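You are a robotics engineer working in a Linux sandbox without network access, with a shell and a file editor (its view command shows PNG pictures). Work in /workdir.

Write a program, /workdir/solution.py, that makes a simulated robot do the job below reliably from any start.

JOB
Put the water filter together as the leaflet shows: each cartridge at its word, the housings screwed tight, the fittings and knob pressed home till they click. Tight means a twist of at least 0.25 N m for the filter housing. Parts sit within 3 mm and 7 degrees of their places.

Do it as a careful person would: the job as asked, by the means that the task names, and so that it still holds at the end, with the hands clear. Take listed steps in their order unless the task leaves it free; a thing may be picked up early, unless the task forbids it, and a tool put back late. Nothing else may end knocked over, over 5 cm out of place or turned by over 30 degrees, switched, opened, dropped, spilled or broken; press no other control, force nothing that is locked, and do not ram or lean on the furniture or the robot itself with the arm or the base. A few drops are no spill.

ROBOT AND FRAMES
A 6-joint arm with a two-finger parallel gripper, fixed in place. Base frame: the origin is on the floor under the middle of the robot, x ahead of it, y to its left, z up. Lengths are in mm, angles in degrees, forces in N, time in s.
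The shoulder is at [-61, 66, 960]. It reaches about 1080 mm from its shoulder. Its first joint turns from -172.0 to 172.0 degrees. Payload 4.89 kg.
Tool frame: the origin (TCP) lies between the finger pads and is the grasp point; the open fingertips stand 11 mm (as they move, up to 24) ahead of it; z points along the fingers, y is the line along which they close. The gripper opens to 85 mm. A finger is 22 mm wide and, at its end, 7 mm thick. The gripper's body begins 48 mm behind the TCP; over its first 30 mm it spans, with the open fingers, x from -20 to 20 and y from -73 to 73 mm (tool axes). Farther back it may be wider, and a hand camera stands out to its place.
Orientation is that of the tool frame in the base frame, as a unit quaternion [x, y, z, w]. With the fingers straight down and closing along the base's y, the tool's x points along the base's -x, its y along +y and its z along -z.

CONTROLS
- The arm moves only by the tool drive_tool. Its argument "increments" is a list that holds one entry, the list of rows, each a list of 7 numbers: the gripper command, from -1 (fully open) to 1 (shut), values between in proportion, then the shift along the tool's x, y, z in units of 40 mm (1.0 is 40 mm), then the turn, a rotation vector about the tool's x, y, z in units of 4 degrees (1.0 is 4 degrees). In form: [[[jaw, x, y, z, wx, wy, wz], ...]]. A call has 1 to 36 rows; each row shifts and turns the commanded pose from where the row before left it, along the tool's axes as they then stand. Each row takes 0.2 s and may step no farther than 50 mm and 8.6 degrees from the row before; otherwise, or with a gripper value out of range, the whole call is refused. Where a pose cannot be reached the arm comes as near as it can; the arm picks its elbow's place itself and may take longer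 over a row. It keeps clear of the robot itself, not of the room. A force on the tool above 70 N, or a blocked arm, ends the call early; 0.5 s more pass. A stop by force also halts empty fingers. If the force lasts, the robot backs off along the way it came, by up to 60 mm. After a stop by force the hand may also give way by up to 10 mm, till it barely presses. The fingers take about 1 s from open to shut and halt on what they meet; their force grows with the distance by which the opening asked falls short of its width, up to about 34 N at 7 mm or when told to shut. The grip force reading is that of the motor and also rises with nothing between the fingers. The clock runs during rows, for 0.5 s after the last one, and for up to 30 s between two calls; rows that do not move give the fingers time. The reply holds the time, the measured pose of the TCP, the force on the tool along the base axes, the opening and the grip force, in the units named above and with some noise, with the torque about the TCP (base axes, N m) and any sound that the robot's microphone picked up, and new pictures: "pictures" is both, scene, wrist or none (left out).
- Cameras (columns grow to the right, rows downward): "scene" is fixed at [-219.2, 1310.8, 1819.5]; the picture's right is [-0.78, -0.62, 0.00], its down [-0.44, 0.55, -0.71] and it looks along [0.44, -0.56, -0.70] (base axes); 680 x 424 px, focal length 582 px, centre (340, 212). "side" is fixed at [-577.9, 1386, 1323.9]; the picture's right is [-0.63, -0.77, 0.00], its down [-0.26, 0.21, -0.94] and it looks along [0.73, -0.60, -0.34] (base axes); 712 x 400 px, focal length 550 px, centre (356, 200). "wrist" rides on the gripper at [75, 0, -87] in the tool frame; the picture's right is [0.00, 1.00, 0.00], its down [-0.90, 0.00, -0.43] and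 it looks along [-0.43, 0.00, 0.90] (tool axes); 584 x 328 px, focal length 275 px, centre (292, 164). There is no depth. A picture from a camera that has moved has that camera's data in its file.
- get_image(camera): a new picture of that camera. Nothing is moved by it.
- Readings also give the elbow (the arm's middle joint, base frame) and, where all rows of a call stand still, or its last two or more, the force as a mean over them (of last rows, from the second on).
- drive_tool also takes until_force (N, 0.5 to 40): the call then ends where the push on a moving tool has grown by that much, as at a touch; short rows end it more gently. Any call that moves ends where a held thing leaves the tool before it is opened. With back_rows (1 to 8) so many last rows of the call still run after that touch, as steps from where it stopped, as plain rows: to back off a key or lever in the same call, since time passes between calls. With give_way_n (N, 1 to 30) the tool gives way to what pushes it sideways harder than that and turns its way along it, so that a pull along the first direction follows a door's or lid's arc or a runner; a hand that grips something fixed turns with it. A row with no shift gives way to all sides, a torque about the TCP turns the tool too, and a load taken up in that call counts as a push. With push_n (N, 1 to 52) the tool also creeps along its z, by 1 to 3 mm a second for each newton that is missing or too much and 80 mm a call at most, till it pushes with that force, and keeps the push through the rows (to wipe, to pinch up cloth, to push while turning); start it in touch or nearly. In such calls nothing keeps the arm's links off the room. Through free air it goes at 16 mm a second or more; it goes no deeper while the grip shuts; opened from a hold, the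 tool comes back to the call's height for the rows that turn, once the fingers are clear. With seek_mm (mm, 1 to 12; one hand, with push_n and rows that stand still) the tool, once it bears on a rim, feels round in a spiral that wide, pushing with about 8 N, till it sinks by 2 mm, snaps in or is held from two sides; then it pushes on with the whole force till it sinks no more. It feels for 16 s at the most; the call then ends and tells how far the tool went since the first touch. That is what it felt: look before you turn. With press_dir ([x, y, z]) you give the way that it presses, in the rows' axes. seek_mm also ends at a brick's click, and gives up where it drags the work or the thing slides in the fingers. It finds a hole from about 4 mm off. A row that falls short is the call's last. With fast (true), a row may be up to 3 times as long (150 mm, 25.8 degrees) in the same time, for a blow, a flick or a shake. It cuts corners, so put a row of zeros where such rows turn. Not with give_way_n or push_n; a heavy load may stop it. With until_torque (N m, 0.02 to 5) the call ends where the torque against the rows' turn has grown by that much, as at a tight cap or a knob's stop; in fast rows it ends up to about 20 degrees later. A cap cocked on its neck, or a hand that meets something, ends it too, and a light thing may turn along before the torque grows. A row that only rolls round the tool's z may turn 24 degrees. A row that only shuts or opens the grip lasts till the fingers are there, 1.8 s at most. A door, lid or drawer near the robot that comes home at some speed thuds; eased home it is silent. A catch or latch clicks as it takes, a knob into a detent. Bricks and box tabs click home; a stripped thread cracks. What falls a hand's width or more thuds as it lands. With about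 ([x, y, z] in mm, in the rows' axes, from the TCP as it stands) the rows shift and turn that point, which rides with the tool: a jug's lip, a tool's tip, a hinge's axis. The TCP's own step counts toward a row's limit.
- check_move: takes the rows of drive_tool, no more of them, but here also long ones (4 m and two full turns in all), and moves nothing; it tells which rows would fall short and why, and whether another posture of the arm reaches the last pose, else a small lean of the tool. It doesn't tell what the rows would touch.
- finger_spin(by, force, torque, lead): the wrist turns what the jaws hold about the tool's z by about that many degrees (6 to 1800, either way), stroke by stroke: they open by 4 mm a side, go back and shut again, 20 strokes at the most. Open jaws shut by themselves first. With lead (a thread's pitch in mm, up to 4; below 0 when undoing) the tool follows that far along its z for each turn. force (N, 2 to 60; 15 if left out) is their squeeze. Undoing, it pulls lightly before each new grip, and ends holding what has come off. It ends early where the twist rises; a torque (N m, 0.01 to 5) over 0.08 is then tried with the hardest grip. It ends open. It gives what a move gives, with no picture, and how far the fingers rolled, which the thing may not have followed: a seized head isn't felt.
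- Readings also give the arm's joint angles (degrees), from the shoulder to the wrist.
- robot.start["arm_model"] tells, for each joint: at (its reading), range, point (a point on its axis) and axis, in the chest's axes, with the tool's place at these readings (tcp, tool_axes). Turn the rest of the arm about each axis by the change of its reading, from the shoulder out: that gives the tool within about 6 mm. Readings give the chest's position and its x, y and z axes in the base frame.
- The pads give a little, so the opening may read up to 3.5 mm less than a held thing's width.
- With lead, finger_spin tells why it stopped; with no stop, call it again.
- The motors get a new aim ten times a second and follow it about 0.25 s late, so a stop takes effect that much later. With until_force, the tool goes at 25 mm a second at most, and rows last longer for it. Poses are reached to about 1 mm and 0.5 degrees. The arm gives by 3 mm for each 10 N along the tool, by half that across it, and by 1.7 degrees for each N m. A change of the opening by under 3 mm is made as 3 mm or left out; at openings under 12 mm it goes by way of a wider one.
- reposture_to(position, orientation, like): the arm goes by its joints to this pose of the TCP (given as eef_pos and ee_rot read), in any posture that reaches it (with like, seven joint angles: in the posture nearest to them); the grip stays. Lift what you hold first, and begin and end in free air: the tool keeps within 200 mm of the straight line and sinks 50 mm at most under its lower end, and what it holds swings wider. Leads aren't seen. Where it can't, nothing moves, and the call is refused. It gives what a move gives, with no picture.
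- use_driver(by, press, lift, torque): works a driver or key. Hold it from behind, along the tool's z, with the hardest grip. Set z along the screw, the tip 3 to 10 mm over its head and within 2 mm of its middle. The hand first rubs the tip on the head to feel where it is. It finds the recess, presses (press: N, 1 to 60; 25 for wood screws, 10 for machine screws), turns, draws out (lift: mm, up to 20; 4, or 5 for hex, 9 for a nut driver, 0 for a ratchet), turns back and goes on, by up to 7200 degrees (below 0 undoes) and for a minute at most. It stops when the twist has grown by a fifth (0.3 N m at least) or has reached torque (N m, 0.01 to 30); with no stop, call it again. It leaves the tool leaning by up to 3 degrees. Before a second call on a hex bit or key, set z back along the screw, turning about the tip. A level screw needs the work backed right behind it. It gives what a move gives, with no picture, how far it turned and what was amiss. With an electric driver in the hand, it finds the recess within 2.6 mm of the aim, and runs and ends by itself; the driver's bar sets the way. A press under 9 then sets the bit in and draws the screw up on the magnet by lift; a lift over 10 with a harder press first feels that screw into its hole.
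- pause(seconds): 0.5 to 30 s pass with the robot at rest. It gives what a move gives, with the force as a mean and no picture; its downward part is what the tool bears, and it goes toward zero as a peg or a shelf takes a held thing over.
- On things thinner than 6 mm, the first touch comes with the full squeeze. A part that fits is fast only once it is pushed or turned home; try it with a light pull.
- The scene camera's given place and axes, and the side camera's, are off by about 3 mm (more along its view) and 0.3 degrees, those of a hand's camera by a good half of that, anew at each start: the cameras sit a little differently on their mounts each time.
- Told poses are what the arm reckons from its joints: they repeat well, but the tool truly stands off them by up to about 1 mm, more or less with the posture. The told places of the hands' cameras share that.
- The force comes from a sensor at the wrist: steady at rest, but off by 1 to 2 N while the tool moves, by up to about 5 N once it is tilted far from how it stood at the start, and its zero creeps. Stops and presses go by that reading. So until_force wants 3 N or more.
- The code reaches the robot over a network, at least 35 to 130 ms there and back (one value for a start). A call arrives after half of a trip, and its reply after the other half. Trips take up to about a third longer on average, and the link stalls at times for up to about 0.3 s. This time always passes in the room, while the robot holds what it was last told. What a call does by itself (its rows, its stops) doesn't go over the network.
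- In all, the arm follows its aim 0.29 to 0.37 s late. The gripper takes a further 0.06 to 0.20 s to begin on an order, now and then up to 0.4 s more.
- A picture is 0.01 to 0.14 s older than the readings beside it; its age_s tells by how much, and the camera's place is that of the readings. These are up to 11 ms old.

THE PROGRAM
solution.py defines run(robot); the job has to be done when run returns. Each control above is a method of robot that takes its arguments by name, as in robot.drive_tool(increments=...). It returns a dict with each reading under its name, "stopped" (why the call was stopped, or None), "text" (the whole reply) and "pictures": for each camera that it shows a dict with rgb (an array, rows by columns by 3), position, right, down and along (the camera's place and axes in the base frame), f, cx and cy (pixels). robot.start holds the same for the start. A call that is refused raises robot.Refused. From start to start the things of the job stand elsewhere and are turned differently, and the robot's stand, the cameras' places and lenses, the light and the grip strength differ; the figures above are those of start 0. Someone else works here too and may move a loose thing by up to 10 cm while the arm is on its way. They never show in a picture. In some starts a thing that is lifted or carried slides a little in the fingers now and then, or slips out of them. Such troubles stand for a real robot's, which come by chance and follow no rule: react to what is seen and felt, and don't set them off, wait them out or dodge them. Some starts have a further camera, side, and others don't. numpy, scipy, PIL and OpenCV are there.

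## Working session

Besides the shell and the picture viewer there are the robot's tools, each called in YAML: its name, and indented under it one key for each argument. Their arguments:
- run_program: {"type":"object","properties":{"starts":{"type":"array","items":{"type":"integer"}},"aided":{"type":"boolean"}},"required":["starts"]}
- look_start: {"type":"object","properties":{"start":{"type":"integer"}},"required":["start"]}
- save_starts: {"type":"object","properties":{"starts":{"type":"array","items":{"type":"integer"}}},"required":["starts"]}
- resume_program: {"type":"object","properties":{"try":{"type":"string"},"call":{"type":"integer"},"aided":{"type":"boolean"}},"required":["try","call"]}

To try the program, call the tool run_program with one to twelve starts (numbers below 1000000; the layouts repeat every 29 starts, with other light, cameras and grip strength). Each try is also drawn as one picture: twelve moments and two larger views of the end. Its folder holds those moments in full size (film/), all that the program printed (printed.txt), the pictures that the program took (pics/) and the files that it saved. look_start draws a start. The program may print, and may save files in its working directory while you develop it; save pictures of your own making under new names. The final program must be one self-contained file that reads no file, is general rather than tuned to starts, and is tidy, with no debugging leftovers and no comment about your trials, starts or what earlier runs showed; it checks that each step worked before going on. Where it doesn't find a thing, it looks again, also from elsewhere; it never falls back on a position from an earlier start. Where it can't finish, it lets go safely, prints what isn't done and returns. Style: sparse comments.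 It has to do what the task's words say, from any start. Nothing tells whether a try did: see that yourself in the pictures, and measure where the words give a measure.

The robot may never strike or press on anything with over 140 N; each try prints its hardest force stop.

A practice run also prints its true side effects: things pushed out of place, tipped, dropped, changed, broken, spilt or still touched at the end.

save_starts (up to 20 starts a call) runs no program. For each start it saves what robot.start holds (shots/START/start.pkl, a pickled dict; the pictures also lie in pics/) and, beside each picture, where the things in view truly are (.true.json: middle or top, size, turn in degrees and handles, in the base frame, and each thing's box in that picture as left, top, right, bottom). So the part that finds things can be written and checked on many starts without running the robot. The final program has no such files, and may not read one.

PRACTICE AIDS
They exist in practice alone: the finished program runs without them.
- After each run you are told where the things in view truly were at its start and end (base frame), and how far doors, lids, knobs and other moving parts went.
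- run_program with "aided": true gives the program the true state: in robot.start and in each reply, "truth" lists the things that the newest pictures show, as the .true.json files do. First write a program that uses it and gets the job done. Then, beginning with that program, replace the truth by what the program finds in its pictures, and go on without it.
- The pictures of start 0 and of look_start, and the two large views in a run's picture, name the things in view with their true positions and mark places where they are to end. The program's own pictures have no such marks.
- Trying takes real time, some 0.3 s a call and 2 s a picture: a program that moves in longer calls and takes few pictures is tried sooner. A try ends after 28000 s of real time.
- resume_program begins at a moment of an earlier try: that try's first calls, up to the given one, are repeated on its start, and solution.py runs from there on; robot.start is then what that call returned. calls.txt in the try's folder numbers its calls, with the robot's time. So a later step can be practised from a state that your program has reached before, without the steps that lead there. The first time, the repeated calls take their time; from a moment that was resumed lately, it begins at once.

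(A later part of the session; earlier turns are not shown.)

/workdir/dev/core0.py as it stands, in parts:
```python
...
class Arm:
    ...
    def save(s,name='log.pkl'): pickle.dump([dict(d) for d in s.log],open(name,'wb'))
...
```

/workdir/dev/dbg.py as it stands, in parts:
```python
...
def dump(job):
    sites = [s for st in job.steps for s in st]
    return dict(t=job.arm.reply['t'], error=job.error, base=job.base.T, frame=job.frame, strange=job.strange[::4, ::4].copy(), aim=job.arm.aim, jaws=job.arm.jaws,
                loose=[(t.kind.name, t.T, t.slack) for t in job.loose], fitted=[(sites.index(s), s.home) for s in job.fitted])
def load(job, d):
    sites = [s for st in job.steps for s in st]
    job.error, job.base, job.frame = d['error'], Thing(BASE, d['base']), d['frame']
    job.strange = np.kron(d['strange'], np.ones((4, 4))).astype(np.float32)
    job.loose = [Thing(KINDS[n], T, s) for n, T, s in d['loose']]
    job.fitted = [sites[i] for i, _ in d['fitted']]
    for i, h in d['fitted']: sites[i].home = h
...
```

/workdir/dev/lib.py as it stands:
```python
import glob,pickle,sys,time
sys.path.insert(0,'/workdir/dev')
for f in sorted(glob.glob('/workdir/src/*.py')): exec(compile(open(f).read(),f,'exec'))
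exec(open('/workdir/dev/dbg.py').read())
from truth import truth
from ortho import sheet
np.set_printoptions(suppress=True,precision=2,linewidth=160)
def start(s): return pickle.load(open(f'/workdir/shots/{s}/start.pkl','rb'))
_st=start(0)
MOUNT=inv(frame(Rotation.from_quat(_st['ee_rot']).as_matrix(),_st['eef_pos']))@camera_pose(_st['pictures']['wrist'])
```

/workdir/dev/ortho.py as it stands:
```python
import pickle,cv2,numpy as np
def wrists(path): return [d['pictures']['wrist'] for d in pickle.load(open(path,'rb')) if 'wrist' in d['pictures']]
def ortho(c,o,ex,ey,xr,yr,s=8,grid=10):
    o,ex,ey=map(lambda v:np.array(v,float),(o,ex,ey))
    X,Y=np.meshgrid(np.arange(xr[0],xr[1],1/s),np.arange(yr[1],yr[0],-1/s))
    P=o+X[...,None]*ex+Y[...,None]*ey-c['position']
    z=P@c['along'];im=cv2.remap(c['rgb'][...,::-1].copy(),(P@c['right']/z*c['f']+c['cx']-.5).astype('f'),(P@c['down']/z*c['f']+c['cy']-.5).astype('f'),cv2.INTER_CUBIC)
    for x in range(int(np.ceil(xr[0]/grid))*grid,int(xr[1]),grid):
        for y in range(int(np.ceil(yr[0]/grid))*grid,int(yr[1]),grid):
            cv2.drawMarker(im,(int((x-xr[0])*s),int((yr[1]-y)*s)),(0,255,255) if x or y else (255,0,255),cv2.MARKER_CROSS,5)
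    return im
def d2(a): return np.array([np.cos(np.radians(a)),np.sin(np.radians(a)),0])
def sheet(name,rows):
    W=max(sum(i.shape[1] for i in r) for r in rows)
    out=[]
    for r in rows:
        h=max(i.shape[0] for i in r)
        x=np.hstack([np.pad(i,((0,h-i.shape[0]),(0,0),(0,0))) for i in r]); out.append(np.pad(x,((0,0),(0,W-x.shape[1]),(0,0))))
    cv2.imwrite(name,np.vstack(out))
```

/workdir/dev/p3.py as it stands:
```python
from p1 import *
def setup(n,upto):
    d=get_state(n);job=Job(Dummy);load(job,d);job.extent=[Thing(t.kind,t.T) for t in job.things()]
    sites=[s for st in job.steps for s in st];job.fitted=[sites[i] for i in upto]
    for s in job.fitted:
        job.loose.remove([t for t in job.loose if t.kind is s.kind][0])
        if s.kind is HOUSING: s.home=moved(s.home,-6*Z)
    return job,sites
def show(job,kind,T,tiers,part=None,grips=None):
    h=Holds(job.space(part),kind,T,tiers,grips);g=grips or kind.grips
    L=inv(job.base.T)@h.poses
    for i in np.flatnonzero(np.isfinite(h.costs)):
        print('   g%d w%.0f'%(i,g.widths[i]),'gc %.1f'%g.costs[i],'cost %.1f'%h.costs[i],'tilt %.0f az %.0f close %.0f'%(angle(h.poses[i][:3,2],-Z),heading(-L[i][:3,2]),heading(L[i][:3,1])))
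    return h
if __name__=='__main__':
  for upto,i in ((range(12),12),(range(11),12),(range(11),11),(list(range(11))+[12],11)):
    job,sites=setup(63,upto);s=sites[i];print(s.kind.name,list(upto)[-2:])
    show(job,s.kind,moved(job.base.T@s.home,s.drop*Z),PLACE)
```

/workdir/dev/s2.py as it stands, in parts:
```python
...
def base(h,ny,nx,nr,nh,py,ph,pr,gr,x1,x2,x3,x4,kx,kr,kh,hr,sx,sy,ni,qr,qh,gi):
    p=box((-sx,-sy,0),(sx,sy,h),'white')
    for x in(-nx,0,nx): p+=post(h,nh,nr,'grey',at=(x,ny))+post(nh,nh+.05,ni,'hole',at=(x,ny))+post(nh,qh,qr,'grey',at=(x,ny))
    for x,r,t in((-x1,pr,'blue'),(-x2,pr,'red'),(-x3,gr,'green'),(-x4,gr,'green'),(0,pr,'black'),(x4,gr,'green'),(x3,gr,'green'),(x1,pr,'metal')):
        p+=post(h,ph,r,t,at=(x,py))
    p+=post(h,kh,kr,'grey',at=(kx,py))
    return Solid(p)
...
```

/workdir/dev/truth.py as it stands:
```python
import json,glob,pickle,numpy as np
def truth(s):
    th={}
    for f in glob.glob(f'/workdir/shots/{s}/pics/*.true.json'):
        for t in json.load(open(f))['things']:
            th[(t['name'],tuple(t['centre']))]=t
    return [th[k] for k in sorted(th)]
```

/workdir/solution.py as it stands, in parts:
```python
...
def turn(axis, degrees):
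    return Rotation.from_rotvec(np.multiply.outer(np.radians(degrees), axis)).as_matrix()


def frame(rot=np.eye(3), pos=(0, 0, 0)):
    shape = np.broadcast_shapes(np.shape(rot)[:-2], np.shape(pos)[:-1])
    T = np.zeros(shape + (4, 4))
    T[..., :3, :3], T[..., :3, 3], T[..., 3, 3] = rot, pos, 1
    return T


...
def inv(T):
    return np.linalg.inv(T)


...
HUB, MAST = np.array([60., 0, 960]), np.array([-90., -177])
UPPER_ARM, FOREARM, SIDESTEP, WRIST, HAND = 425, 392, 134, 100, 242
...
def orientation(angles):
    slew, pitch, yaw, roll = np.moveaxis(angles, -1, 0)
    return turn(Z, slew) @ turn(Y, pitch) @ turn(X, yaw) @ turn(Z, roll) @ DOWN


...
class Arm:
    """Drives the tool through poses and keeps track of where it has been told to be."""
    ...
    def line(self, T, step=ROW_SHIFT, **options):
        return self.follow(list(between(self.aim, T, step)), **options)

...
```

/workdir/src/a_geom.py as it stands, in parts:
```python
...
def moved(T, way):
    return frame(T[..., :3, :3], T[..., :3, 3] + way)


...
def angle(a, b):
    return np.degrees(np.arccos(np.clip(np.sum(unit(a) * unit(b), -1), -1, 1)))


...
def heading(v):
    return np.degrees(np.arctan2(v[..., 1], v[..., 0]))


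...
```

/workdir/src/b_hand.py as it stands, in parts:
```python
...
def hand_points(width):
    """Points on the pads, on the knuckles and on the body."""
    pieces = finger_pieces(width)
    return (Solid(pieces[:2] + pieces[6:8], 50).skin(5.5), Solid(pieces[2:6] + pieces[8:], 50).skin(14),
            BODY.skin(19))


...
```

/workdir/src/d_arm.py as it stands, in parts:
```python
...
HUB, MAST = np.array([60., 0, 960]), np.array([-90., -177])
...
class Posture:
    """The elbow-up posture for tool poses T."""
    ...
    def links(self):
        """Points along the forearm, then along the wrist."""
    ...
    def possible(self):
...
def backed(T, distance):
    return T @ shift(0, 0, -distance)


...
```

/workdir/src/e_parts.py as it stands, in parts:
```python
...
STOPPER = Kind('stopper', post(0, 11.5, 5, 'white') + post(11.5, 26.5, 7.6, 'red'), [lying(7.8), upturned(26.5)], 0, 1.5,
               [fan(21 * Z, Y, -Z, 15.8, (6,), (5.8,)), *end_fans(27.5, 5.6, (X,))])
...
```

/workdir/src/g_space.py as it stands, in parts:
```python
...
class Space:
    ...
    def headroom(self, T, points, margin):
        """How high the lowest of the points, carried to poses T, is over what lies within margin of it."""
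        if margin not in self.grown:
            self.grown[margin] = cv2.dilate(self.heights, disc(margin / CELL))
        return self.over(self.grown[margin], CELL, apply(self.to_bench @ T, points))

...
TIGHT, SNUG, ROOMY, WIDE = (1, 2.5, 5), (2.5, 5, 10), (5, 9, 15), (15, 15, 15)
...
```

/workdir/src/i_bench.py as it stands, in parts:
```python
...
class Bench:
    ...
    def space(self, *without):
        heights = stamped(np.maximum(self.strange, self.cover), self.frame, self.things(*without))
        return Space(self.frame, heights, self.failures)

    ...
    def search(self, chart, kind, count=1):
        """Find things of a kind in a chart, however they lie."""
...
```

```bash
cd /workdir && for s in 68 75 76 77 80 82 84; do echo == $s; ls runs/020_start$s runs/020_start$s/pics | tr '\n' ' '; echo; cat runs/020_start$s/log.txt | cut -c1-250 | tail -4; cat runs/020_start$s/printed.txt; done; ls -la --time-style=full-iso runs/020_start*/log.txt runs/020_start*/solution.py; free -m; nproc; uptime
```

```text
== 68
runs/020_start68: log.txt pics printed.txt solution.py  runs/020_start68/pics: 000_scene.json 000_scene.png 000_side.json 000_side.png 000_wrist.json 000_wrist.png 001_wrist.json 001_wrist.png 002_wrist.json 002_wrist.png 004_wrist.json 004_wrist.png 005_wrist.json 005_wrist.png 006_wrist.json 006_wrist.png 008_wrist.json 008_wrist.png 009_wrist.json 009_wrist.png 010_wrist.json 010_wrist.png 012_wrist.json 012_wrist.png 013_wrist.json 013_wrist.png 014_wrist.json 014_wrist.png 016_wrist.json 016_wrist.png 
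view 9 [ 620. -609. 1001.] 18.7
view 10 [ 686. -454. 1004.] 20.7
view 11 [ 395. -457.  949.] 25.2
view 12 [ 390. -468.  949.] 30.3
== 75
runs/020_start75: log.txt pics printed.txt solution.py  runs/020_start75/pics: 000_scene.json 000_scene.png 000_side.json 000_side.png 000_wrist.json 000_wrist.png 001_wrist.json 001_wrist.png 002_wrist.json 002_wrist.png 004_wrist.json 004_wrist.png 005_wrist.json 005_wrist.png 006_wrist.json 006_wrist.png 008_wrist.json 008_wrist.png 009_wrist.json 009_wrist.png 010_wrist.json 010_wrist.png 012_wrist.json 012_wrist.png 013_wrist.json 013_wrist.png 014_wrist.json 014_wrist.png 016_wrist.json 016_wrist.png 
view 10 [ 410.  770. 1005.] 21.3
view 11 [452. 508. 950.] 24.3
view 12 [441. 500. 951.] 29.4
survey [('leaf', 1.0), ('bloc', 0.67), ('rack', 0.44), ('hous', 0.74), ('hous', 0.66), ('hous', 0.58), ('mine', 0.44), ('carb', 0.69), ('silt', 0.76), ('seal', 0.77), ('seal', 0.76), ('seal', 0.74), ('link', 0.7), ('link', 0.65), ('elbo', 0.77), ('st
== 76
runs/020_start76: log.txt pics printed.txt solution.py  runs/020_start76/pics: 000_scene.json 000_scene.png 000_side.json 000_side.png 000_wrist.json 000_wrist.png 001_wrist.json 001_wrist.png 004_wrist.json 004_wrist.png 006_wrist.json 006_wrist.png 008_wrist.json 008_wrist.png 011_wrist.json 011_wrist.png 013_wrist.json 013_wrist.png 015_wrist.json 015_wrist.png 018_wrist.json 018_wrist.png 020_wrist.json 020_wrist.png 
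 [   0.      0.      0.      1.  ]] [[  -1.     0.     0.    52.2]
 [   0.     1.     0.  -484.1]
 [   0.     0.    -1.  1217.4]
 [   0.     0.     0.     1. ]]
== 77
runs/020_start77: log.txt pics printed.txt solution.py  runs/020_start77/pics: 000_scene.json 000_scene.png 000_side.json 000_side.png 000_wrist.json 000_wrist.png 001_wrist.json 001_wrist.png 003_wrist.json 003_wrist.png 004_wrist.json 004_wrist.png 005_wrist.json 005_wrist.png 007_wrist.json 007_wrist.png 008_wrist.json 008_wrist.png 009_wrist.json 009_wrist.png 011_wrist.json 011_wrist.png 012_wrist.json 012_wrist.png 013_wrist.json 013_wrist.png 
view 6 [ 347. -515. 1004.] 16.6
view 7 [ 517. -530. 1003.] 18.3
view 8 [ 512. -680. 1006.] 20.2
view 9 [ 636. -668. 1001.] 21.9
== 80
runs/020_start80: log.txt pics printed.txt solution.py  runs/020_start80/pics: 000_scene.json 000_scene.png 000_side.json 000_side.png 000_wrist.json 000_wrist.png 001_wrist.json 001_wrist.png 003_wrist.json 003_wrist.png 004_wrist.json 004_wrist.png 005_wrist.json 005_wrist.png 007_wrist.json 007_wrist.png 008_wrist.json 008_wrist.png 009_wrist.json 009_wrist.png 011_wrist.json 011_wrist.png 012_wrist.json 012_wrist.png 013_wrist.json 013_wrist.png 015_wrist.json 015_wrist.png 016_wrist.json 016_wrist.png 
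view 9 [ 739. -579.  982.] 19.7
view 10 [ 785. -458.  995.] 21.3
view 11 [ 563. -476.  949.] 26.0
view 12 [ 558. -473.  949.] 31.4
== 82
runs/020_start82: log.txt pics printed.txt solution.py  runs/020_start82/pics: 000_scene.json 000_scene.png 000_side.json 000_side.png 000_wrist.json 000_wrist.png 001_wrist.json 001_wrist.png 003_wrist.json 003_wrist.png 004_wrist.json 004_wrist.png 005_wrist.json 005_wrist.png 007_wrist.json 007_wrist.png 008_wrist.json 008_wrist.png 009_wrist.json 009_wrist.png 011_wrist.json 011_wrist.png 012_wrist.json 012_wrist.png 013_wrist.json 013_wrist.png 015_wrist.json 015_wrist.png 016_wrist.json 016_wrist.png 
view 9 [ 625. -678.  981.] 22.2
view 10 [ 672. -556.  995.] 23.8
view 11 [ 448. -574.  950.] 27.8
view 12 [ 444. -573.  949.] 33.0
== 84
runs/020_start84: log.txt pics printed.txt solution.py  runs/020_start84/pics: 000_scene.json 000_scene.png 000_side.json 000_side.png 000_wrist.json 000_wrist.png 001_wrist.json 001_wrist.png 002_wrist.json 002_wrist.png 003_wrist.json 003_wrist.png 005_wrist.json 005_wrist.png 006_wrist.json 006_wrist.png 007_wrist.json 007_wrist.png 009_wrist.json 009_wrist.png 010_wrist.json 010_wrist.png 011_wrist.json 011_wrist.png 013_wrist.json 013_wrist.png 014_wrist.json 014_wrist.png 016_wrist.json 016_wrist.png 
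view 9 [539. 746. 997.] 16.6
view 10 [ 378.  793. 1004.] 18.5
view 11 [416. 522. 950.] 22.3
view 12 [417. 516. 949.] 27.7
-rw-r--r-- 1 agent agent    904 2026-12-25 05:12:21.385210172 +0000 runs/020_start61/log.txt
-rw-r--r-- 1 agent agent 101829 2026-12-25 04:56:15.912859191 +0000 runs/020_start61/solution.py
-rw-r--r-- 1 agent agent    414 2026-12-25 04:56:27.034511808 +0000 runs/020_start68/log.txt
-rw-r--r-- 1 agent agent 101829 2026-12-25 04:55:31.902511808 +0000 runs/020_start68/solution.py
-rw-r--r-- 1 agent agent    740 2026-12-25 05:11:27.332404311 +0000 runs/020_start69/log.txt
-rw-r--r-- 1 agent agent 101829 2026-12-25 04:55:27.514511808 +0000 runs/020_start69/solution.py
-rw-r--r-- 1 agent agent    741 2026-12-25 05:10:49.390511808 +0000 runs/020_start71/log.txt
-rw-r--r-- 1 agent agent 101829 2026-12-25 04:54:50.406057658 +0000 runs/020_start71/solution.py
-rw-r--r-- 1 agent agent    733 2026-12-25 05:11:39.767705848 +0000 runs/020_start73/log.txt
-rw-r--r-- 1 agent agent 101829 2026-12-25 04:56:09.630511808 +0000 runs/020_start73/solution.py
-rw-r--r-- 1 agent agent    700 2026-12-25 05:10:36.646511808 +0000 runs/020_start75/log.txt
-rw-r--r-- 1 agent agent 101829 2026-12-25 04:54:49.972912438 +0000 runs/020_start75/solution.py
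-rw-r--r-- 1 agent agent   7322 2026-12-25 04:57:03.402511808 +0000 runs/020_start76/log.txt
-rw-r--r-- 1 agent agent 101829 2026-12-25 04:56:11.430511808 +0000 runs/020_start76/solution.py
-rw-r--r-- 1 agent agent    317 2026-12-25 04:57:02.450511808 +0000 runs/020_start77/log.txt
-rw-r--r-- 1 agent agent 101829 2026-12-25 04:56:10.927863367 +0000 runs/020_start77/solution.py
-rw-r--r-- 1 agent agent    415 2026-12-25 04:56:26.550511808 +0000 runs/020_start80/log.txt
-rw-r--r-- 1 agent agent 101829 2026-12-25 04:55:28.354014871 +0000 runs/020_start80/solution.py
-rw-r--r-- 1 agent agent    745 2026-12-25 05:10:50.837888441 +0000 runs/020_start81/log.txt
-rw-r--r-- 1 agent agent 101829 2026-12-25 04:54:49.399662065 +0000 runs/020_start81/solution.py
-rw-r--r-- 1 agent agent    415 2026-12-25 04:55:38.162511808 +0000 runs/020_start82/log.txt
-rw-r--r-- 1 agent agent 101829 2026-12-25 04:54:50.211379054 +0000 runs/020_start82/solution.py
-rw-r--r-- 1 agent agent    404 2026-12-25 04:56:22.778511808 +0000 runs/020_start84/log.txt
-rw-r--r-- 1 agent agent 101829 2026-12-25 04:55:27.987568663 +0000 runs/020_start84/solution.py
               total        used        free      shared  buff/cache   available
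Mem:            3984         355        3623          13         224        3629
Swap:              0           0           0
2
 05:13:00 up  3:13,  0 users,  load average: 4.26, 20.47, 16.58
```

```bash
cd /workdir && head -c 2500 runs/020_start76/log.txt; dmesg 2>/dev/null | tail -5; cat /sys/fs/cgroup/memory.events 2>/dev/null; cat dev/t6.py dev/v3.py
```

```text
view 0 [  52. -484. 1080.] 0.0
travel cut t: 5.5
eef_pos: [52.3, -484.0, 1216.2]
ee_rot: [0.0, 1.0, 0.0, 0.0]
ft_force: [-0.4, 0.1, -0.7]
moment: [-0.01, -0.06, 0.01]
opening: 85.1
grasp_force: 0.0
joint angles: [-107.0, -2.7, 0.0, 81.8, 79.2, 90.0, -107.0]
elbow: [73.1, 17.1, 1384.9]
out of reach, approached as far as the arm can: row 12 (row 12: the arm would meet the robot's body; short by 8.0 mm and 0.0 degrees)
joints allow a turn about the tool's z of: [280.0, -60.0]
chest position: [0.2, 0.0, 959.9]
chest axes: [[1.0, 0.0, 0.0], [0.0, 1.0, 0.0], [0.0, 0.0, 1.0]] [[  -0.      1.     -0.     77.95]
 [   1.      0.      0.06 -578.42]
 [   0.06   -0.     -1.   1005.93]
 [   0.      0.      0.      1.  ]] [[  -1.     0.     0.    52.3]
 [   0.     1.     0.  -484. ]
 [   0.     0.    -1.  1216.2]
 [   0.     0.     0.     1. ]]
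travel cut t: 7.5
eef_pos: [52.2, -484.1, 1217.3]
ee_rot: [0.0, 1.0, 0.0, 0.0]
ft_force: [-0.6, 0.0, -0.7]
moment: [0.01, -0.07, 0.0]
opening: 85.1
grasp_force: 0.0
joint angles: [-107.0, -2.6, 0.0, 81.7, 79.0, 90.0, -107.0]
elbow: [72.0, 16.9, 1385.0]
out of reach, approached as far as the arm can: row 1 (row 1: the arm would meet the robot's body; short by 11.0 mm and 0.0 degrees)
joints allow a turn about the tool's z of: [280.0, -60.0]
chest position: [0.2, 0.0, 959.9]
chest axes: [[1.0, 0.0, 0.0], [0.0, 1.0, 0.0], [0.0, 0.0, 1.0]] [[   0.04    0.99   -0.12  112.06]
 [   0.99   -0.03    0.1  -587.91]
 [   0.09   -0.13   -0.99 1004.5 ]
 [   0.      0.      0.      1.  ]] [[  -1.     0.     0.    52.2]
 [   0.     1.     0.  -484.1]
 [   0.     0.    -1.  1217.3]
 [   0.     0.     0.     1. ]]
travel cut t: 9.5
eef_pos: [52.3, -484.1, 1217.3]
ee_rot: [0.0, 1.0, 0.0, 0.0]
ft_force: [-0.3, 0.0, -0.7]
moment: [0.01, -0.02, 0.0]
opening: 85.1
grasp_force: 0.1
joint angles: [-107.0, -2.6, 0.0, 81.7, 79.0, 90.0, -107.0]
elbow: [72.0, 16.9, 1385.0]
out of reach, approached as far as the arm can: row 1 (row 1: the arm would meet the robot's body; short by 12.0 mm and 0.0 degrees)
joints allow a turn about the tool's z of: [280.0, -60.0]
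chest position: [0.2, 0.0, 959.9]
chest axes: [[1.0, 0.0, 0.0], [0.0, 1.0, 0.0], [0.0, 0.0, 1.0]] [[  -0.24    0.97   -0.08   88.96]
 [   0.97    0.24    0.05 -577.08]
 [   0.07   -0.07   -1.   1005.58]
 [   0.      0.      0.      1.  ]] [[  -1.     0.     0.    52.3]
 [   0.     1.     0.  -484.1]
 [   0.     0.    -1.  1217.3]
 [   0.     0.     0.     1. ]]
travel cut t: 11.5
eef_pos: [52.2, -484.1,from lib import *
import json
from PIL import Image
def pic(f):
    d=json.load(open(f+'.json'));d['rgb']=np.array(Image.open(f+'.png').convert('RGB'));return d
if __name__=='__main__':
    p=pic('runs/018_start61/pics/000_wrist');v=View(p,MOUNT);B=find_base([View(pic('runs/018_start61/pics/'+n)) for n in ('000_scene','000_side')])
    sp=Space(B,np.maximum(first_heights(B),np.clip((cell_places()[1] - 110) * 2.5, 175, 420)).astype('f'))
    poses,tilts=lookouts(MOUNT,apply(B,(420,150,0)),370)
    cost=effort(v.tool,poses)+.35*tilts+.15*angle(poses[:,:3,0]*[1,1,0],-B[:3,1]);o=np.argsort(cost)[:300];o=o[sp.free(poses[o],85,WIDE)]
    path=np.array(sp.route(v.tool,poses[o[0]],85));P=Posture(path)
    print(np.c_[path[:,:3,3],P.angles,P.span,P.run])
    print(View(pic('runs/018_start61/pics/001_wrist'),MOUNT).tool,path[-1])
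from lib import *
import re
SURV={int(re.search(r'start(\d+)',p).group(1)):p for p in sorted(glob.glob('/workdir/runs/01[5-9]_start*/survey.pkl'))}
def survey(n):
    d=pickle.load(open(SURV[n],'rb'))
    return d,[View(l['pic'],MOUNT,l['opening']) for l in d['log']]
def cal(n):
    import os
    d,V=survey(n);f=f'/tmp/cal{n}.pkl'
    if not os.path.exists(f):
        B=fit(BASE.solid,d['B'],V[:10],(10,10,8,6,4),prior=level(d['B']))
        B=fit(BASE.solid,B,V,(8,8,6,6,5,4,4,3,3,2,2,1.5,1.5),prior=level(d['B']),camera=True)
        pickle.dump((B,V[0].error),open(f,'wb'))
    B,E=pickle.load(open(f,'rb'))
    for v in V: v.correct(E)
    return d,V,B,E
def mosaic(views,B,z=0,xr=(-420,620),yr=(-260,360),s=1.):
    x,y=np.meshgrid(np.arange(*xr,1/s),np.arange(yr[1],yr[0],-1/s))
    P=apply(B,np.stack([x,y,0*x+z],-1).reshape(-1,3)).reshape(x.shape+(3,))
    best=np.full(x.shape,-1.);im=np.zeros(x.shape+(3,),np.uint8)
    for v in views:
        uv=v.project(P);mask=finger_mask(v)
        q=unit(v.eye-P)[...,2]*v.inside(uv)*(sample(mask,uv)<.01)
        c=sample(v.rgb,uv);m=(q>best)&(q>0);im[m]=c[m][:,::-1];best[m]=q[m]
    return im
def finger_mask(v):
    u=np.stack(np.meshgrid(np.arange(0,v.size[0],4)+1.5,np.arange(0,v.size[1],4)+1.5),-1)
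    m=np.isfinite(v.screened(v.rays(u.reshape(-1,2)))).reshape(u.shape[:2]).astype('f')
    return cv2.resize(cv2.dilate(m,np.ones((3,3))),tuple(v.size))
if __name__=='__main__':
    ims=[]
    for n in eval(sys.argv[1]):
        d,V=survey(n);B=fit(BASE.solid,d['B'],V,(8,6,4,3,2,2,1.5,1.5),prior=level(d['B']),camera=True)
        print(n,B[:3,3],heading(B[:3,0]).round(2),V[0].error[:3,3],Rotation.from_matrix(V[0].error[:3,:3]).as_rotvec(degrees=True),V[0].f)
        im=mosaic(V[:10],B,s=.85);cv2.putText(im,str(n%29),(5,25),0,.9,(0,255,255),2);ims.append(im)
    sheet('dev/m1.png',[ims[i:i+2] for i in range(0,len(ims),2)])
```

```bash
cd /workdir && rm -f /tmp/m.png; python - <<'EOF'
from PIL import Image
ims=[Image.open(f'runs/020_start{s}/pics/000_{c}.png').convert('RGB') for s,c in ((76,'scene'),(76,'side'),(61,'scene'),(61,'side'))]
W=Image.new('RGB',(1440,860))
for i,m in enumerate(ims): W.paste(m,((i%2)*720,(i//2)*430))
W.save('/tmp/m.png')
EOF
grep -c "travel cut" runs/020_start76/log.txt; grep -h "eef_pos\|out of reach" runs/020_start76/log.txt | cut -c1-150; python - <<'EOF'
import pickle
for s in range(29):
    d=pickle.load(open(f'/workdir/shots/{s}/start.pkl','rb'));print(s,d['eef_pos'],d['joint angles'][0],end=' | ')
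EOF
```

```text
9
eef_pos: [52.3, -484.0, 1216.2]
out of reach, approached as far as the arm can: row 12 (row 12: the arm would meet the robot's body; short by 8.0 mm and 0.0 degrees)
eef_pos: [52.2, -484.1, 1217.3]
out of reach, approached as far as the arm can: row 1 (row 1: the arm would meet the robot's body; short by 11.0 mm and 0.0 degrees)
eef_pos: [52.3, -484.1, 1217.3]
out of reach, approached as far as the arm can: row 1 (row 1: the arm would meet the robot's body; short by 12.0 mm and 0.0 degrees)
eef_pos: [52.2, -484.1, 1217.4]
out of reach, approached as far as the arm can: row 1 (row 1: the arm would meet the robot's body; short by 11.0 mm and 0.0 degrees)
eef_pos: [52.3, -484.1, 1217.3]
out of reach, approached as far as the arm can: row 1 (row 1: the arm would meet the robot's body; short by 12.0 mm and 0.0 degrees)
eef_pos: [52.2, -484.1, 1217.3]
out of reach, approached as far as the arm can: row 1 (row 1: the arm would meet the robot's body; short by 11.0 mm and 0.0 degrees)
eef_pos: [52.3, -484.1, 1217.3]
out of reach, approached as far as the arm can: row 1 (row 1: the arm would meet the robot's body; short by 11.0 mm and 0.0 degrees)
eef_pos: [52.2, -484.1, 1217.3]
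out of reach, approached as far as the arm can: row 1 (row 1: the arm would meet the robot's body; short by 11.0 mm and 0.0 degrees)
eef_pos: [52.2, -484.1, 1217.4]
out of reach, approached as far as the arm can: row 1 (row 1: the arm would meet the robot's body; short by 12.0 mm and 0.0 degrees)
0 [170.2, 486.3, 1060.1] 61.6 | 1 [307.9, -392.6, 1086.1] -74.5 | 2 [222.7, 473.3, 1089.1] 55.6 | 3 [200.1, -399.8, 1007.9] -89.1 | 4 [554.2, 81.1, 1025.9] -6.2 | 5 [186.5, -528.0, 1024.7] -90.7 | 6 [204.7, -577.3, 1082.6] -89.0 | 7 [357.1, 491.8, 985.5] 45.4 | 8 [428.9, -63.4, 1054.8] -30.8 | 9 [430.8, -397.0, 1084.4] -61.2 | 10 [202.0, -396.7, 1045.8] -88.8 | 11 [416.4, -288.3, 1000.8] -55.9 | 12 [487.6, -417.6, 998.9] -57.3 | 13 [517.9, -189.4, 1000.3] -38.1 | 14 [170.0, -568.1, 1025.0] -92.4 | 15 [594.2, 111.5, 994.8] -2.4 | 16 [51.0, -612.4, 1028.2] -103.5 | 17 [-87.5, 556.3, 1000.8] 91.4 | 18 [338.0, -388.7, 1002.4] -70.7 | 19 [410.7, -173.6, 1078.0] -46.4 | 20 [454.8, -137.0, 1037.2] -37.8 | 21 [255.3, -385.5, 1038.2] -81.2 | 22 [331.5, -527.5, 1087.1] -75.9 | 23 [-49.0, -558.3, 1053.3] -114.6 | 24 [348.7, -301.8, 1000.9] -65.0 | 25 [146.5, -629.0, 1020.7] -94.4 | 26 [-93.4, 547.2, 1017.2] 92.0 | 27 [300.9, -393.5, 1020.4] -75.4 | 28 [85.1, -549.5, 988.4] -101.5 | 
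```

View /tmp/m.png

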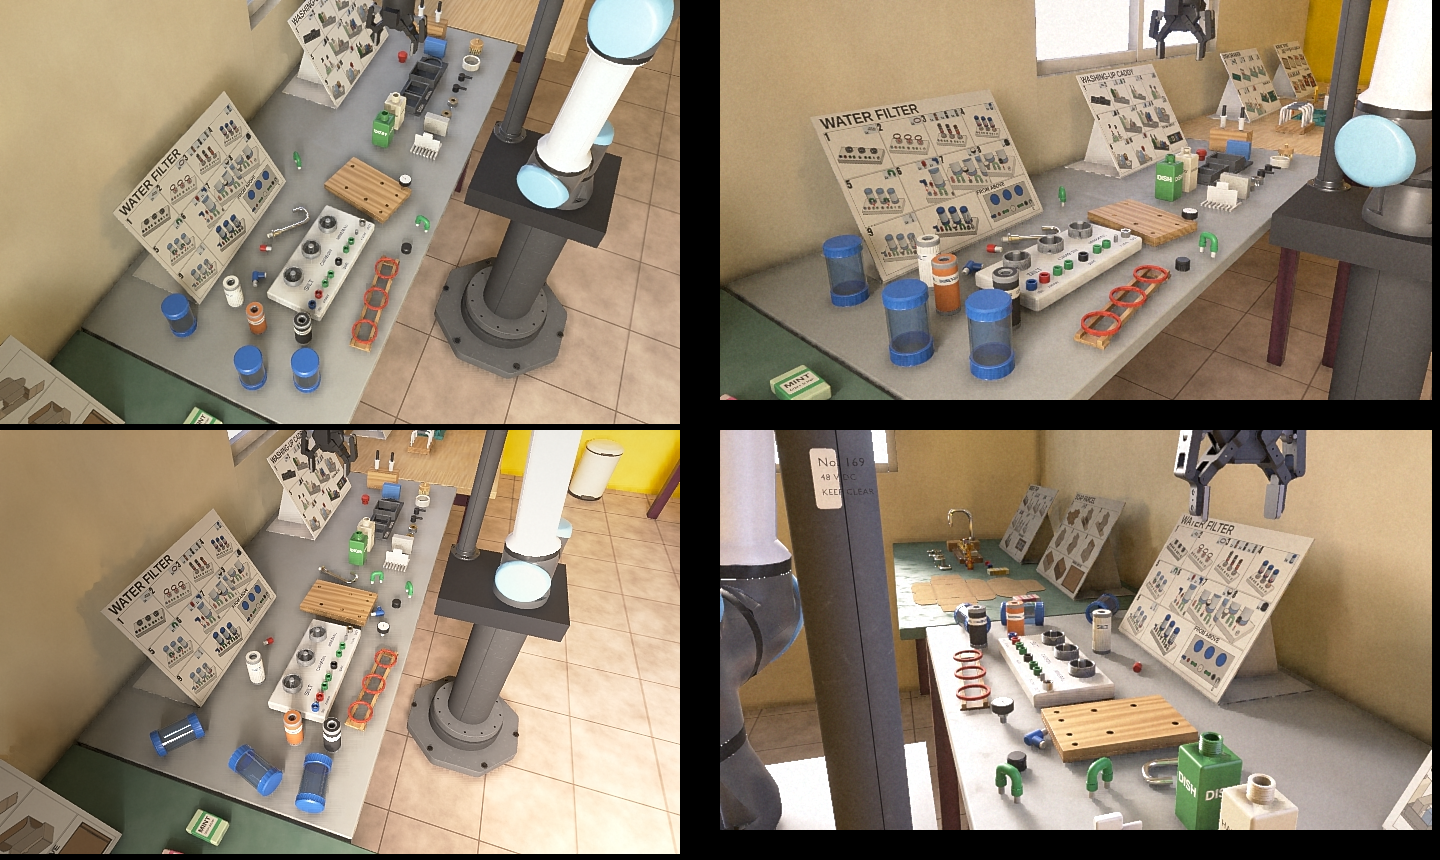

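```bash
cd /workdir && cat dev/e1.py; grep -h -A6 -i "check" runs/001*/printed.txt | head -30; OMP_NUM_THREADS=1 OPENBLAS_NUM_THREADS=1 python dev/mem.py | tail -1
```

```text
def run(robot):
    a=Arm(robot)
    R=tool(0,0)
    T=np.array([400,560,1000.])
    d=a.go(T,R)
    print({k:v for k,v in d.items() if k not in('text','truth')})
    for i in range(3):
        a.still(); print(a.p-T)
    a.go(T+[0,100,0],R); print(robot.pause(seconds=1)['eef_pos']); a.still(); print(a.p)
    a.go(T,R,hold=2); a.go(T+[0,100,0],R,hold=3); a.go(T+[0,99,0],R,hold=1);a.go(T+[0,99.5,0],R)
    print(robot.check_move(increments=[[[-1,-20,0,0,0,0,0]]]))
    # base views
    for az,pit,dist in ((0,-25,260),(0,10,230),(60,-10,250),(120,-5,250),(180,-10,250),(-70,-10,250),(0,-45,250)):
        R=tool(az,pit); p=cam_at(R,[416,556,770],dist); p[2]=max(p[2],900)
        a.go(p,R,hold=2,pictures='wrist')
    for y in (660,556,450):
        R=tool(0,20); a.go([440,y,880],R,hold=2,pictures='wrist')
    for t,views in (([283,560,755],((0,-25),(0,10),(90,0))),([331,311,749],((0,-25),(0,10),(90,0),(170,0),(-80,0))),([560,162,748],((0,-25),(0,10),(90,0),(170,0),(-80,0))),
                    ([550,480,755],((0,10),(90,0),(60,25),(-80,0))),([545,645,758],((0,10),(90,10))),([225,440,750],((0,-25),(90,10),(170,10)))):
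        for az,pit in views:
            R=tool(az,pit); p=cam_at(R,t,170)
            a.go([a.p[0],a.p[1],930]); a.go([p[0],p[1],930],R); a.go(p,R,hold=2,pictures='wrist')
    for t,views in (([259,729,800],((0,0),(60,20))),([280,848,770],((0,0),(60,10),(140,0))),([406,868,770],((60,10),(90,25))),([460,746,800],((60,10),)),([440,320,770],((0,-25),(90,0),(0,10)))):
        for az,pit in views:
            R=tool(az,pit); p=cam_at(R,t,200)
            a.go([a.p[0],a.p[1],950]); a.go([p[0],p[1],950],R); a.go(p,R,hold=2,pictures='wrist')
    a.go([300,600,1100],tool(50,0))
    for az in (52,142):
        for w in (85,40,0):
            a.go([50,720,1270],tool(az,0)); a.grip(w,pictures='both'); a.log.append(robot.get_image(camera='side'))
    a.save()
spout 476 456 26.8grep: runs/001*/printed.txt: No such file or directory
```

```bash
cd /workdir && cat > dev/e10.py <<'EOF'
def run(robot):
    arm = Arm(robot); out = []
    def pose(slew, run_, z, pitch=0, yaw=0, roll=0):
        R = orientation(np.array([slew, pitch, yaw, roll], float)); S = turn(Z, slew)
        w = HUB * [1, 1, 0] + S @ (run_ + WRIST * np.cos(np.radians(pitch)), SIDESTEP, 0)
        p = w + HAND * R[:, 2]; p[2] = z
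        return frame(R, p)
    def rows(poses, aim):
        r = []
        for P in poses:
            d, aim = inv(aim) @ P, P
            r.append([-1, *(d[:3, 3] / 40).tolist(), *(Rotation.from_matrix(d[:3, :3]).as_rotvec(degrees=True) / 4).tolist()])
        return r
    arm.line(pose(-80, 400, 1100))
    for run_ in (170, 260, 380, 550):
        for z in (780, 900, 1000, 1100, 1180, 1250, 1350):
            poses = [pose(-80, run_, z)] + [pose(s, run_, z) for s in np.arange(-92, -135, -1.5)]
            r = robot.check_move(increments=[rows(poses, arm.aim)])
            out.append((run_, z, poses, r))
    pickle.dump(out, open('mast.pkl', 'wb'))
    print(out[0][3]); print(out[-2][3])
EOF
(cat src/*.py dev/dbg.py dev/e10.py) > solution.py
```

```text
(no output)
```

run_program:
  starts: [76]

```text
start 76: the program ran to its end; ended at 6 s after 29 calls; force stops 0; side effects: none; picture: runs/021_start76/film.png
truly, at the start (base frame, mm): filter base middle [493.0, -471.0, 767.0], turned 178.0 degrees; housing seal middle [627.0, -303.0, 755.0], turned -174.0 degrees; silt cartridge middle [676.0, -607.0, 783.0], turned -27.0 degrees; housing seal middle [539.0, -312.0, 755.0], turned -174.0 degrees; carbon cartridge middle [691.0, -423.0, 783.0], turned -129.0 degrees; housing seal middle [452.0, -321.0, 755.0], turned -174.0 degrees; mineral cartridge middle [713.0, -526.0, 783.0], turned 43.0 degrees; link tube middle [291.0, -289.0, 763.0], turned -108.0 degrees; link tube middle [229.0, -679.0, 763.0], turned 46.0 degrees; filter housing middle [774.0, -372.0, 789.0], turned -151.0 degrees; filter housing middle [818.0, -478.0, 789.0], turned -170.0 degrees; filter housing middle [779.0, -681.0, 789.0], turned -152.0 degrees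; inlet elbow middle [603.0, -587.0, 748.0], turned -62.0 degrees; drain stopper middle [519.0, -616.0, 748.0], turned 110.0 degrees; pressure gauge middle [181.0, -379.0, 758.0], turned 16.0 degrees; filter spout middle [424.0, -606.0, 749.0], turned 122.0 degrees
truly, at the end (base frame, mm): filter base middle [493.0, -471.0, 767.0], turned 178.0 degrees; housing seal middle [627.0, -303.0, 755.0], turned -174.0 degrees; silt cartridge middle [676.0, -607.0, 783.0], turned -27.0 degrees; housing seal middle [539.0, -312.0, 755.0], turned -174.0 degrees; carbon cartridge middle [691.0, -423.0, 783.0], turned -129.0 degrees; housing seal middle [452.0, -321.0, 755.0], turned -174.0 degrees; mineral cartridge middle [713.0, -526.0, 783.0], turned 43.0 degrees; link tube middle [291.0, -289.0, 763.0], turned -108.0 degrees; link tube middle [229.0, -679.0, 763.0], turned 46.0 degrees; filter housing middle [774.0, -372.0, 789.0], turned -151.0 degrees; filter housing middle [818.0, -478.0, 789.0], turned -170.0 degrees; filter housing middle [779.0, -681.0, 789.0], turned -152.0 degrees; inlet elbow middle [603.0, -587.0, 748.0], turned -62.0 degrees; drain stopper middle [519.0, -616.0, 748.0], turned 110.0 degrees; pressure gauge middle [181.0, -379.0, 758.0], turned 16.0 degrees; filter spout middle [424.0, -606.0, 749.0], turned 122.0 degrees
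{'stopped': None, 'text': "would fall short: row 16, 17, 18, 19, 20, 21, 22, 23, 24, 25, 26, 27, 28, 29, 30 (row 16: the arm would meet the robot's body; short by 6.0 mm and 1.0 degrees; no clear posture reaches the last pose from here)", 'would fall short': "row 16, 17, 18, 19, 20, 21, 22, 23, 24, 25, 26, 27, 28, 29, 30 (row 16: the arm would meet the robot's body; short by 6.0 mm and 1.0 degrees; no clear posture reaches the last pose from here)", 'pictures': {}}
{'stopped': None, 'text': "would fall short: row 15, 16, 17, 18, 19, 20, 21, 22, 23, 24, 25, 26, 27, 28, 29, 30 (row 15: the arm would meet the robot's body; short by 15.0 mm and 1.0 degrees; no clear posture reaches the last pose from here)", 'would fall short': "row 15, 16, 17, 18, 19, 20, 21, 22, 23, 24, 25, 26, 27, 28, 29, 30 (row 15: the arm would meet the robot's body; short by 15.0 mm and 1.0 degrees; no clear posture reaches the last pose from here)", 'pictures': {}}
```

```bash
cd /workdir && cat > dev/t10.py <<'EOF'
from lib import *
import re
for run_,z,poses,r in pickle.load(open('runs/021_start76/mast.pkl','rb')):
    m=re.search(r'\(row (\d+): ([^;]*)',r['text'])
    if not m: print(run_,z,r['text'][:60]);continue
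    k=int(m.group(1))-1;P=Posture(np.array(poses));L=P.links()[k]
    end=L[8];pts=L[0]+np.linspace(0,1,60)[:,None]*(end-L[0]);d=np.linalg.norm(pts[:,:2]-MAST,axis=1)
    poss=P.possible()
    print(run_,z,'first bad slew %.1f'%P.angles[k,0],'model last ok %.1f'%(P.angles[poss,0].min() if poss.any() else 0),'d %.0f at z %.0f'%(d.min(),pts[d.argmin(),2]),'elbow',L[0].round(),'end',end.round(),m.group(2)[:40])
EOF
python dev/t10.py
```

```text
170 780 first bad slew -113.0 model last ok 0.0 d 86 at z 1022 elbow [  52.  -19. 1384.] end [  -6. -156. 1022.] the arm would meet the robot's body
170 900 first bad slew -113.0 model last ok -108.5 d 86 at z 1142 elbow [ 122.  147. 1354.] end [  -6. -156. 1142.] the arm would meet the robot's body
170 1000 first bad slew -113.0 model last ok -108.5 d 86 at z 1242 elbow [ 143.  196. 1328.] end [  -6. -156. 1242.] the arm would meet the robot's body
170 1100 first bad slew -113.0 model last ok -108.5 d 86 at z 1342 elbow [ 147.  204. 1323.] end [  -6. -156. 1342.] the arm would meet the robot's body
170 1180 first bad slew -113.0 model last ok -108.5 d 86 at z 1422 elbow [ 142.  194. 1329.] end [  -6. -156. 1422.] the arm would meet the robot's body
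170 1250 first bad slew -80.0 model last ok -108.5 d 178 at z 1482 elbow [  27.  188. 1340.] end [  90. -167. 1492.] the arm would meet the robot's body
170 1350 first bad slew -80.0 model last ok -108.5 d 178 at z 1576 elbow [  35.  143. 1359.] end [  90. -167. 1592.] the arm would meet the robot's body
260 780 first bad slew -108.5 model last ok -105.5 d 86 at z 1112 elbow [  31.  -86. 1375.] end [ -22. -247. 1022.] the arm would meet the robot's body
260 900 first bad slew -107.0 model last ok -105.5 d 92 at z 1179 elbow [  75.   48. 1382.] end [ -16. -249. 1142.] the arm would meet the robot's body
260 1000 first bad slew -107.0 model last ok -105.5 d 92 at z 1257 elbow [  92.  106. 1370.] end [ -16. -249. 1242.] the arm would meet the robot's body
260 1100 first bad slew -107.0 model last ok -105.5 d 92 at z 1345 elbow [  98.  126. 1364.] end [ -16. -249. 1342.] the arm would meet the robot's body
260 1180 first bad slew -107.0 model last ok -105.5 d 92 at z 1415 elbow [  97.  122. 1365.] end [ -16. -249. 1422.] the arm would meet the robot's body
260 1250 first bad slew -92.0 model last ok -105.5 d 144 at z 1467 elbow [  64.  112. 1370.] end [  51. -260. 1492.] the arm would meet the robot's body
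260 1350 first bad slew -92.0 model last ok -105.5 d 144 at z 1542 elbow [  62.   69. 1379.] end [  51. -260. 1592.] the arm would meet the robot's body
380 780 first bad slew -110.0 model last ok -105.5 d 80 at z 1273 elbow [   3. -157. 1351.] end [ -70. -357. 1022.] the arm would meet the robot's body
380 900 first bad slew -116.0 model last ok -105.5 d 57 at z 1259 elbow [  30.  -61. 1380.] end [-107. -342. 1142.] the arm would meet the robot's body
380 1000 first bad slew -116.0 model last ok -105.5 d 57 at z 1302 elbow [  53.  -13. 1385.] end [-107. -342. 1242.] the arm would meet the robot's body
380 1100 first bad slew -116.0 model last ok -107.0 d 57 at z 1359 elbow [  64.    9. 1385.] end [-107. -342. 1342.] the arm would meet the robot's body
380 1180 first bad slew -116.0 model last ok -105.5 d 57 at z 1408 elbow [  64.    9. 1385.] end [-107. -342. 1422.] the arm would meet the robot's body
380 1250 first bad slew -102.5 model last ok -107.0 d 108 at z 1443 elbow [  59.   -3. 1385.] end [ -22. -371. 1492.] the arm would meet the robot's body
380 1350 first bad slew -98.0 model last ok -105.5 d 124 at z 1475 elbow [  53.  -48. 1382.] end [   7. -376. 1592.] the arm would meet the robot's body
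550 780 first bad slew -116.0 model last ok -108.5 d 70 at z 1292 elbow [ -56. -239. 1292.] end [-181. -494. 1022.] the arm would meet the robot's body
550 900 first bad slew -111.5 model last ok -105.5 d 75 at z 1325 elbow [ -16. -192. 1331.] end [-142. -512. 1142.] the arm would meet the robot's body
550 1000 first bad slew -110.0 model last ok -105.5 d 80 at z 1336 elbow [   1. -162. 1348.] end [-128. -517. 1242.] the arm would meet the robot's body
550 1100 first bad slew -110.0 model last ok -105.5 d 80 at z 1353 elbow [   6. -149. 1354.] end [-128. -517. 1342.] the arm would meet the robot's body
550 1180 first bad slew -110.0 model last ok -105.5 d 80 at z 1361 elbow [   4. -154. 1352.] end [-128. -517. 1422.] the arm would meet the robot's body
550 1250 first bad slew -111.5 model last ok -105.5 d 75 at z 1354 elbow [  -9. -175. 1341.] end [-142. -512. 1492.] the arm would meet the robot's body
550 1350 first bad slew -80.0 model last ok 0.0 d 221 at z 1281 elbow [ 108. -275. 1281.] end [ 156. -542. 1592.] joint 3 at its end (1 is at the shoulder
```

```bash
cd /workdir/dev && cat > p4.py <<'EOF'
from p3 import *
n=int(sys.argv[1])
job,sites=setup(n,range(11));s=sites[11];sp=job.space();T=moved(job.base.T@s.home,3*Z);g=STOPPER.grips
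for i in (9,11,13,15):
  for S in STOPPER.turns:
    P=T@S@g.poses[i];L=inv(job.base.T)@P;az=heading(-L[:3,2])
    if round(az) in (-180,180,-150,-90):
        print(i,round(angle(P[:3,2],-Z)),round(az),Posture(P).possible(),[[round(float(sp.headroom(backed(P,b),pts,m)),1) for pts,m in zip(hand_points(w),SNUG)] for w,b in((22,0),(16,0),(22,18),(22,40))])
EOF
python p4.py 63
```

```text
9 38 180 True [[4.5, 23.7, 65.6], [1.0, 23.5, 65.6], [16.2, 49.6, 88.0], [32.7, 73.7, 120.1]]
9 38 -150 False [[2.0, 23.7, 65.6], [1.0, 23.5, 65.6], [12.0, 48.2, 88.0], [29.3, 73.7, 117.0]]
9 38 -90 True [[7.9, 41.5, 85.5], [1.0, 41.4, 85.5], [23.7, 68.0, 94.6], [47.8, 94.6, 108.3]]
11 38 180 True [[4.5, 23.7, 65.6], [1.0, 23.5, 65.6], [16.2, 49.6, 85.3], [32.7, 73.7, 102.6]]
11 38 -150 True [[2.0, 23.7, 65.6], [1.0, 23.5, 65.6], [12.0, 48.2, 85.3], [29.3, 73.7, 102.6]]
11 38 -90 True [[7.9, 41.5, 59.3], [1.0, 41.4, 59.3], [23.7, 68.0, 85.3], [47.8, 94.6, 102.6]]
13 45 180 False [[5.0, 19.8, 60.8], [0.9, 19.7, 60.8], [13.7, 46.7, 91.9], [29.4, 81.0, 107.5]]
13 45 -150 False [[4.8, 19.8, 63.0], [0.9, 19.7, 63.0], [9.9, 44.2, 85.2], [29.4, 81.0, 107.5]]
13 45 -90 True [[5.0, 38.6, 67.4], [0.9, 38.4, 67.4], [21.6, 65.5, 80.1], [48.8, 87.5, 97.8]]
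15 45 180 True [[5.0, 19.8, 55.2], [0.9, 19.7, 55.2], [13.7, 46.7, 67.9], [29.4, 81.0, 83.5]]
15 45 -150 True [[4.8, 19.8, 55.2], [0.9, 19.7, 55.2], [9.9, 44.2, 67.9], [29.4, 81.0, 83.5]]
15 45 -90 True [[5.0, 38.6, 43.4], [0.9, 38.4, 43.4], [21.6, 65.5, 67.9], [48.8, 87.5, 83.5]]
```

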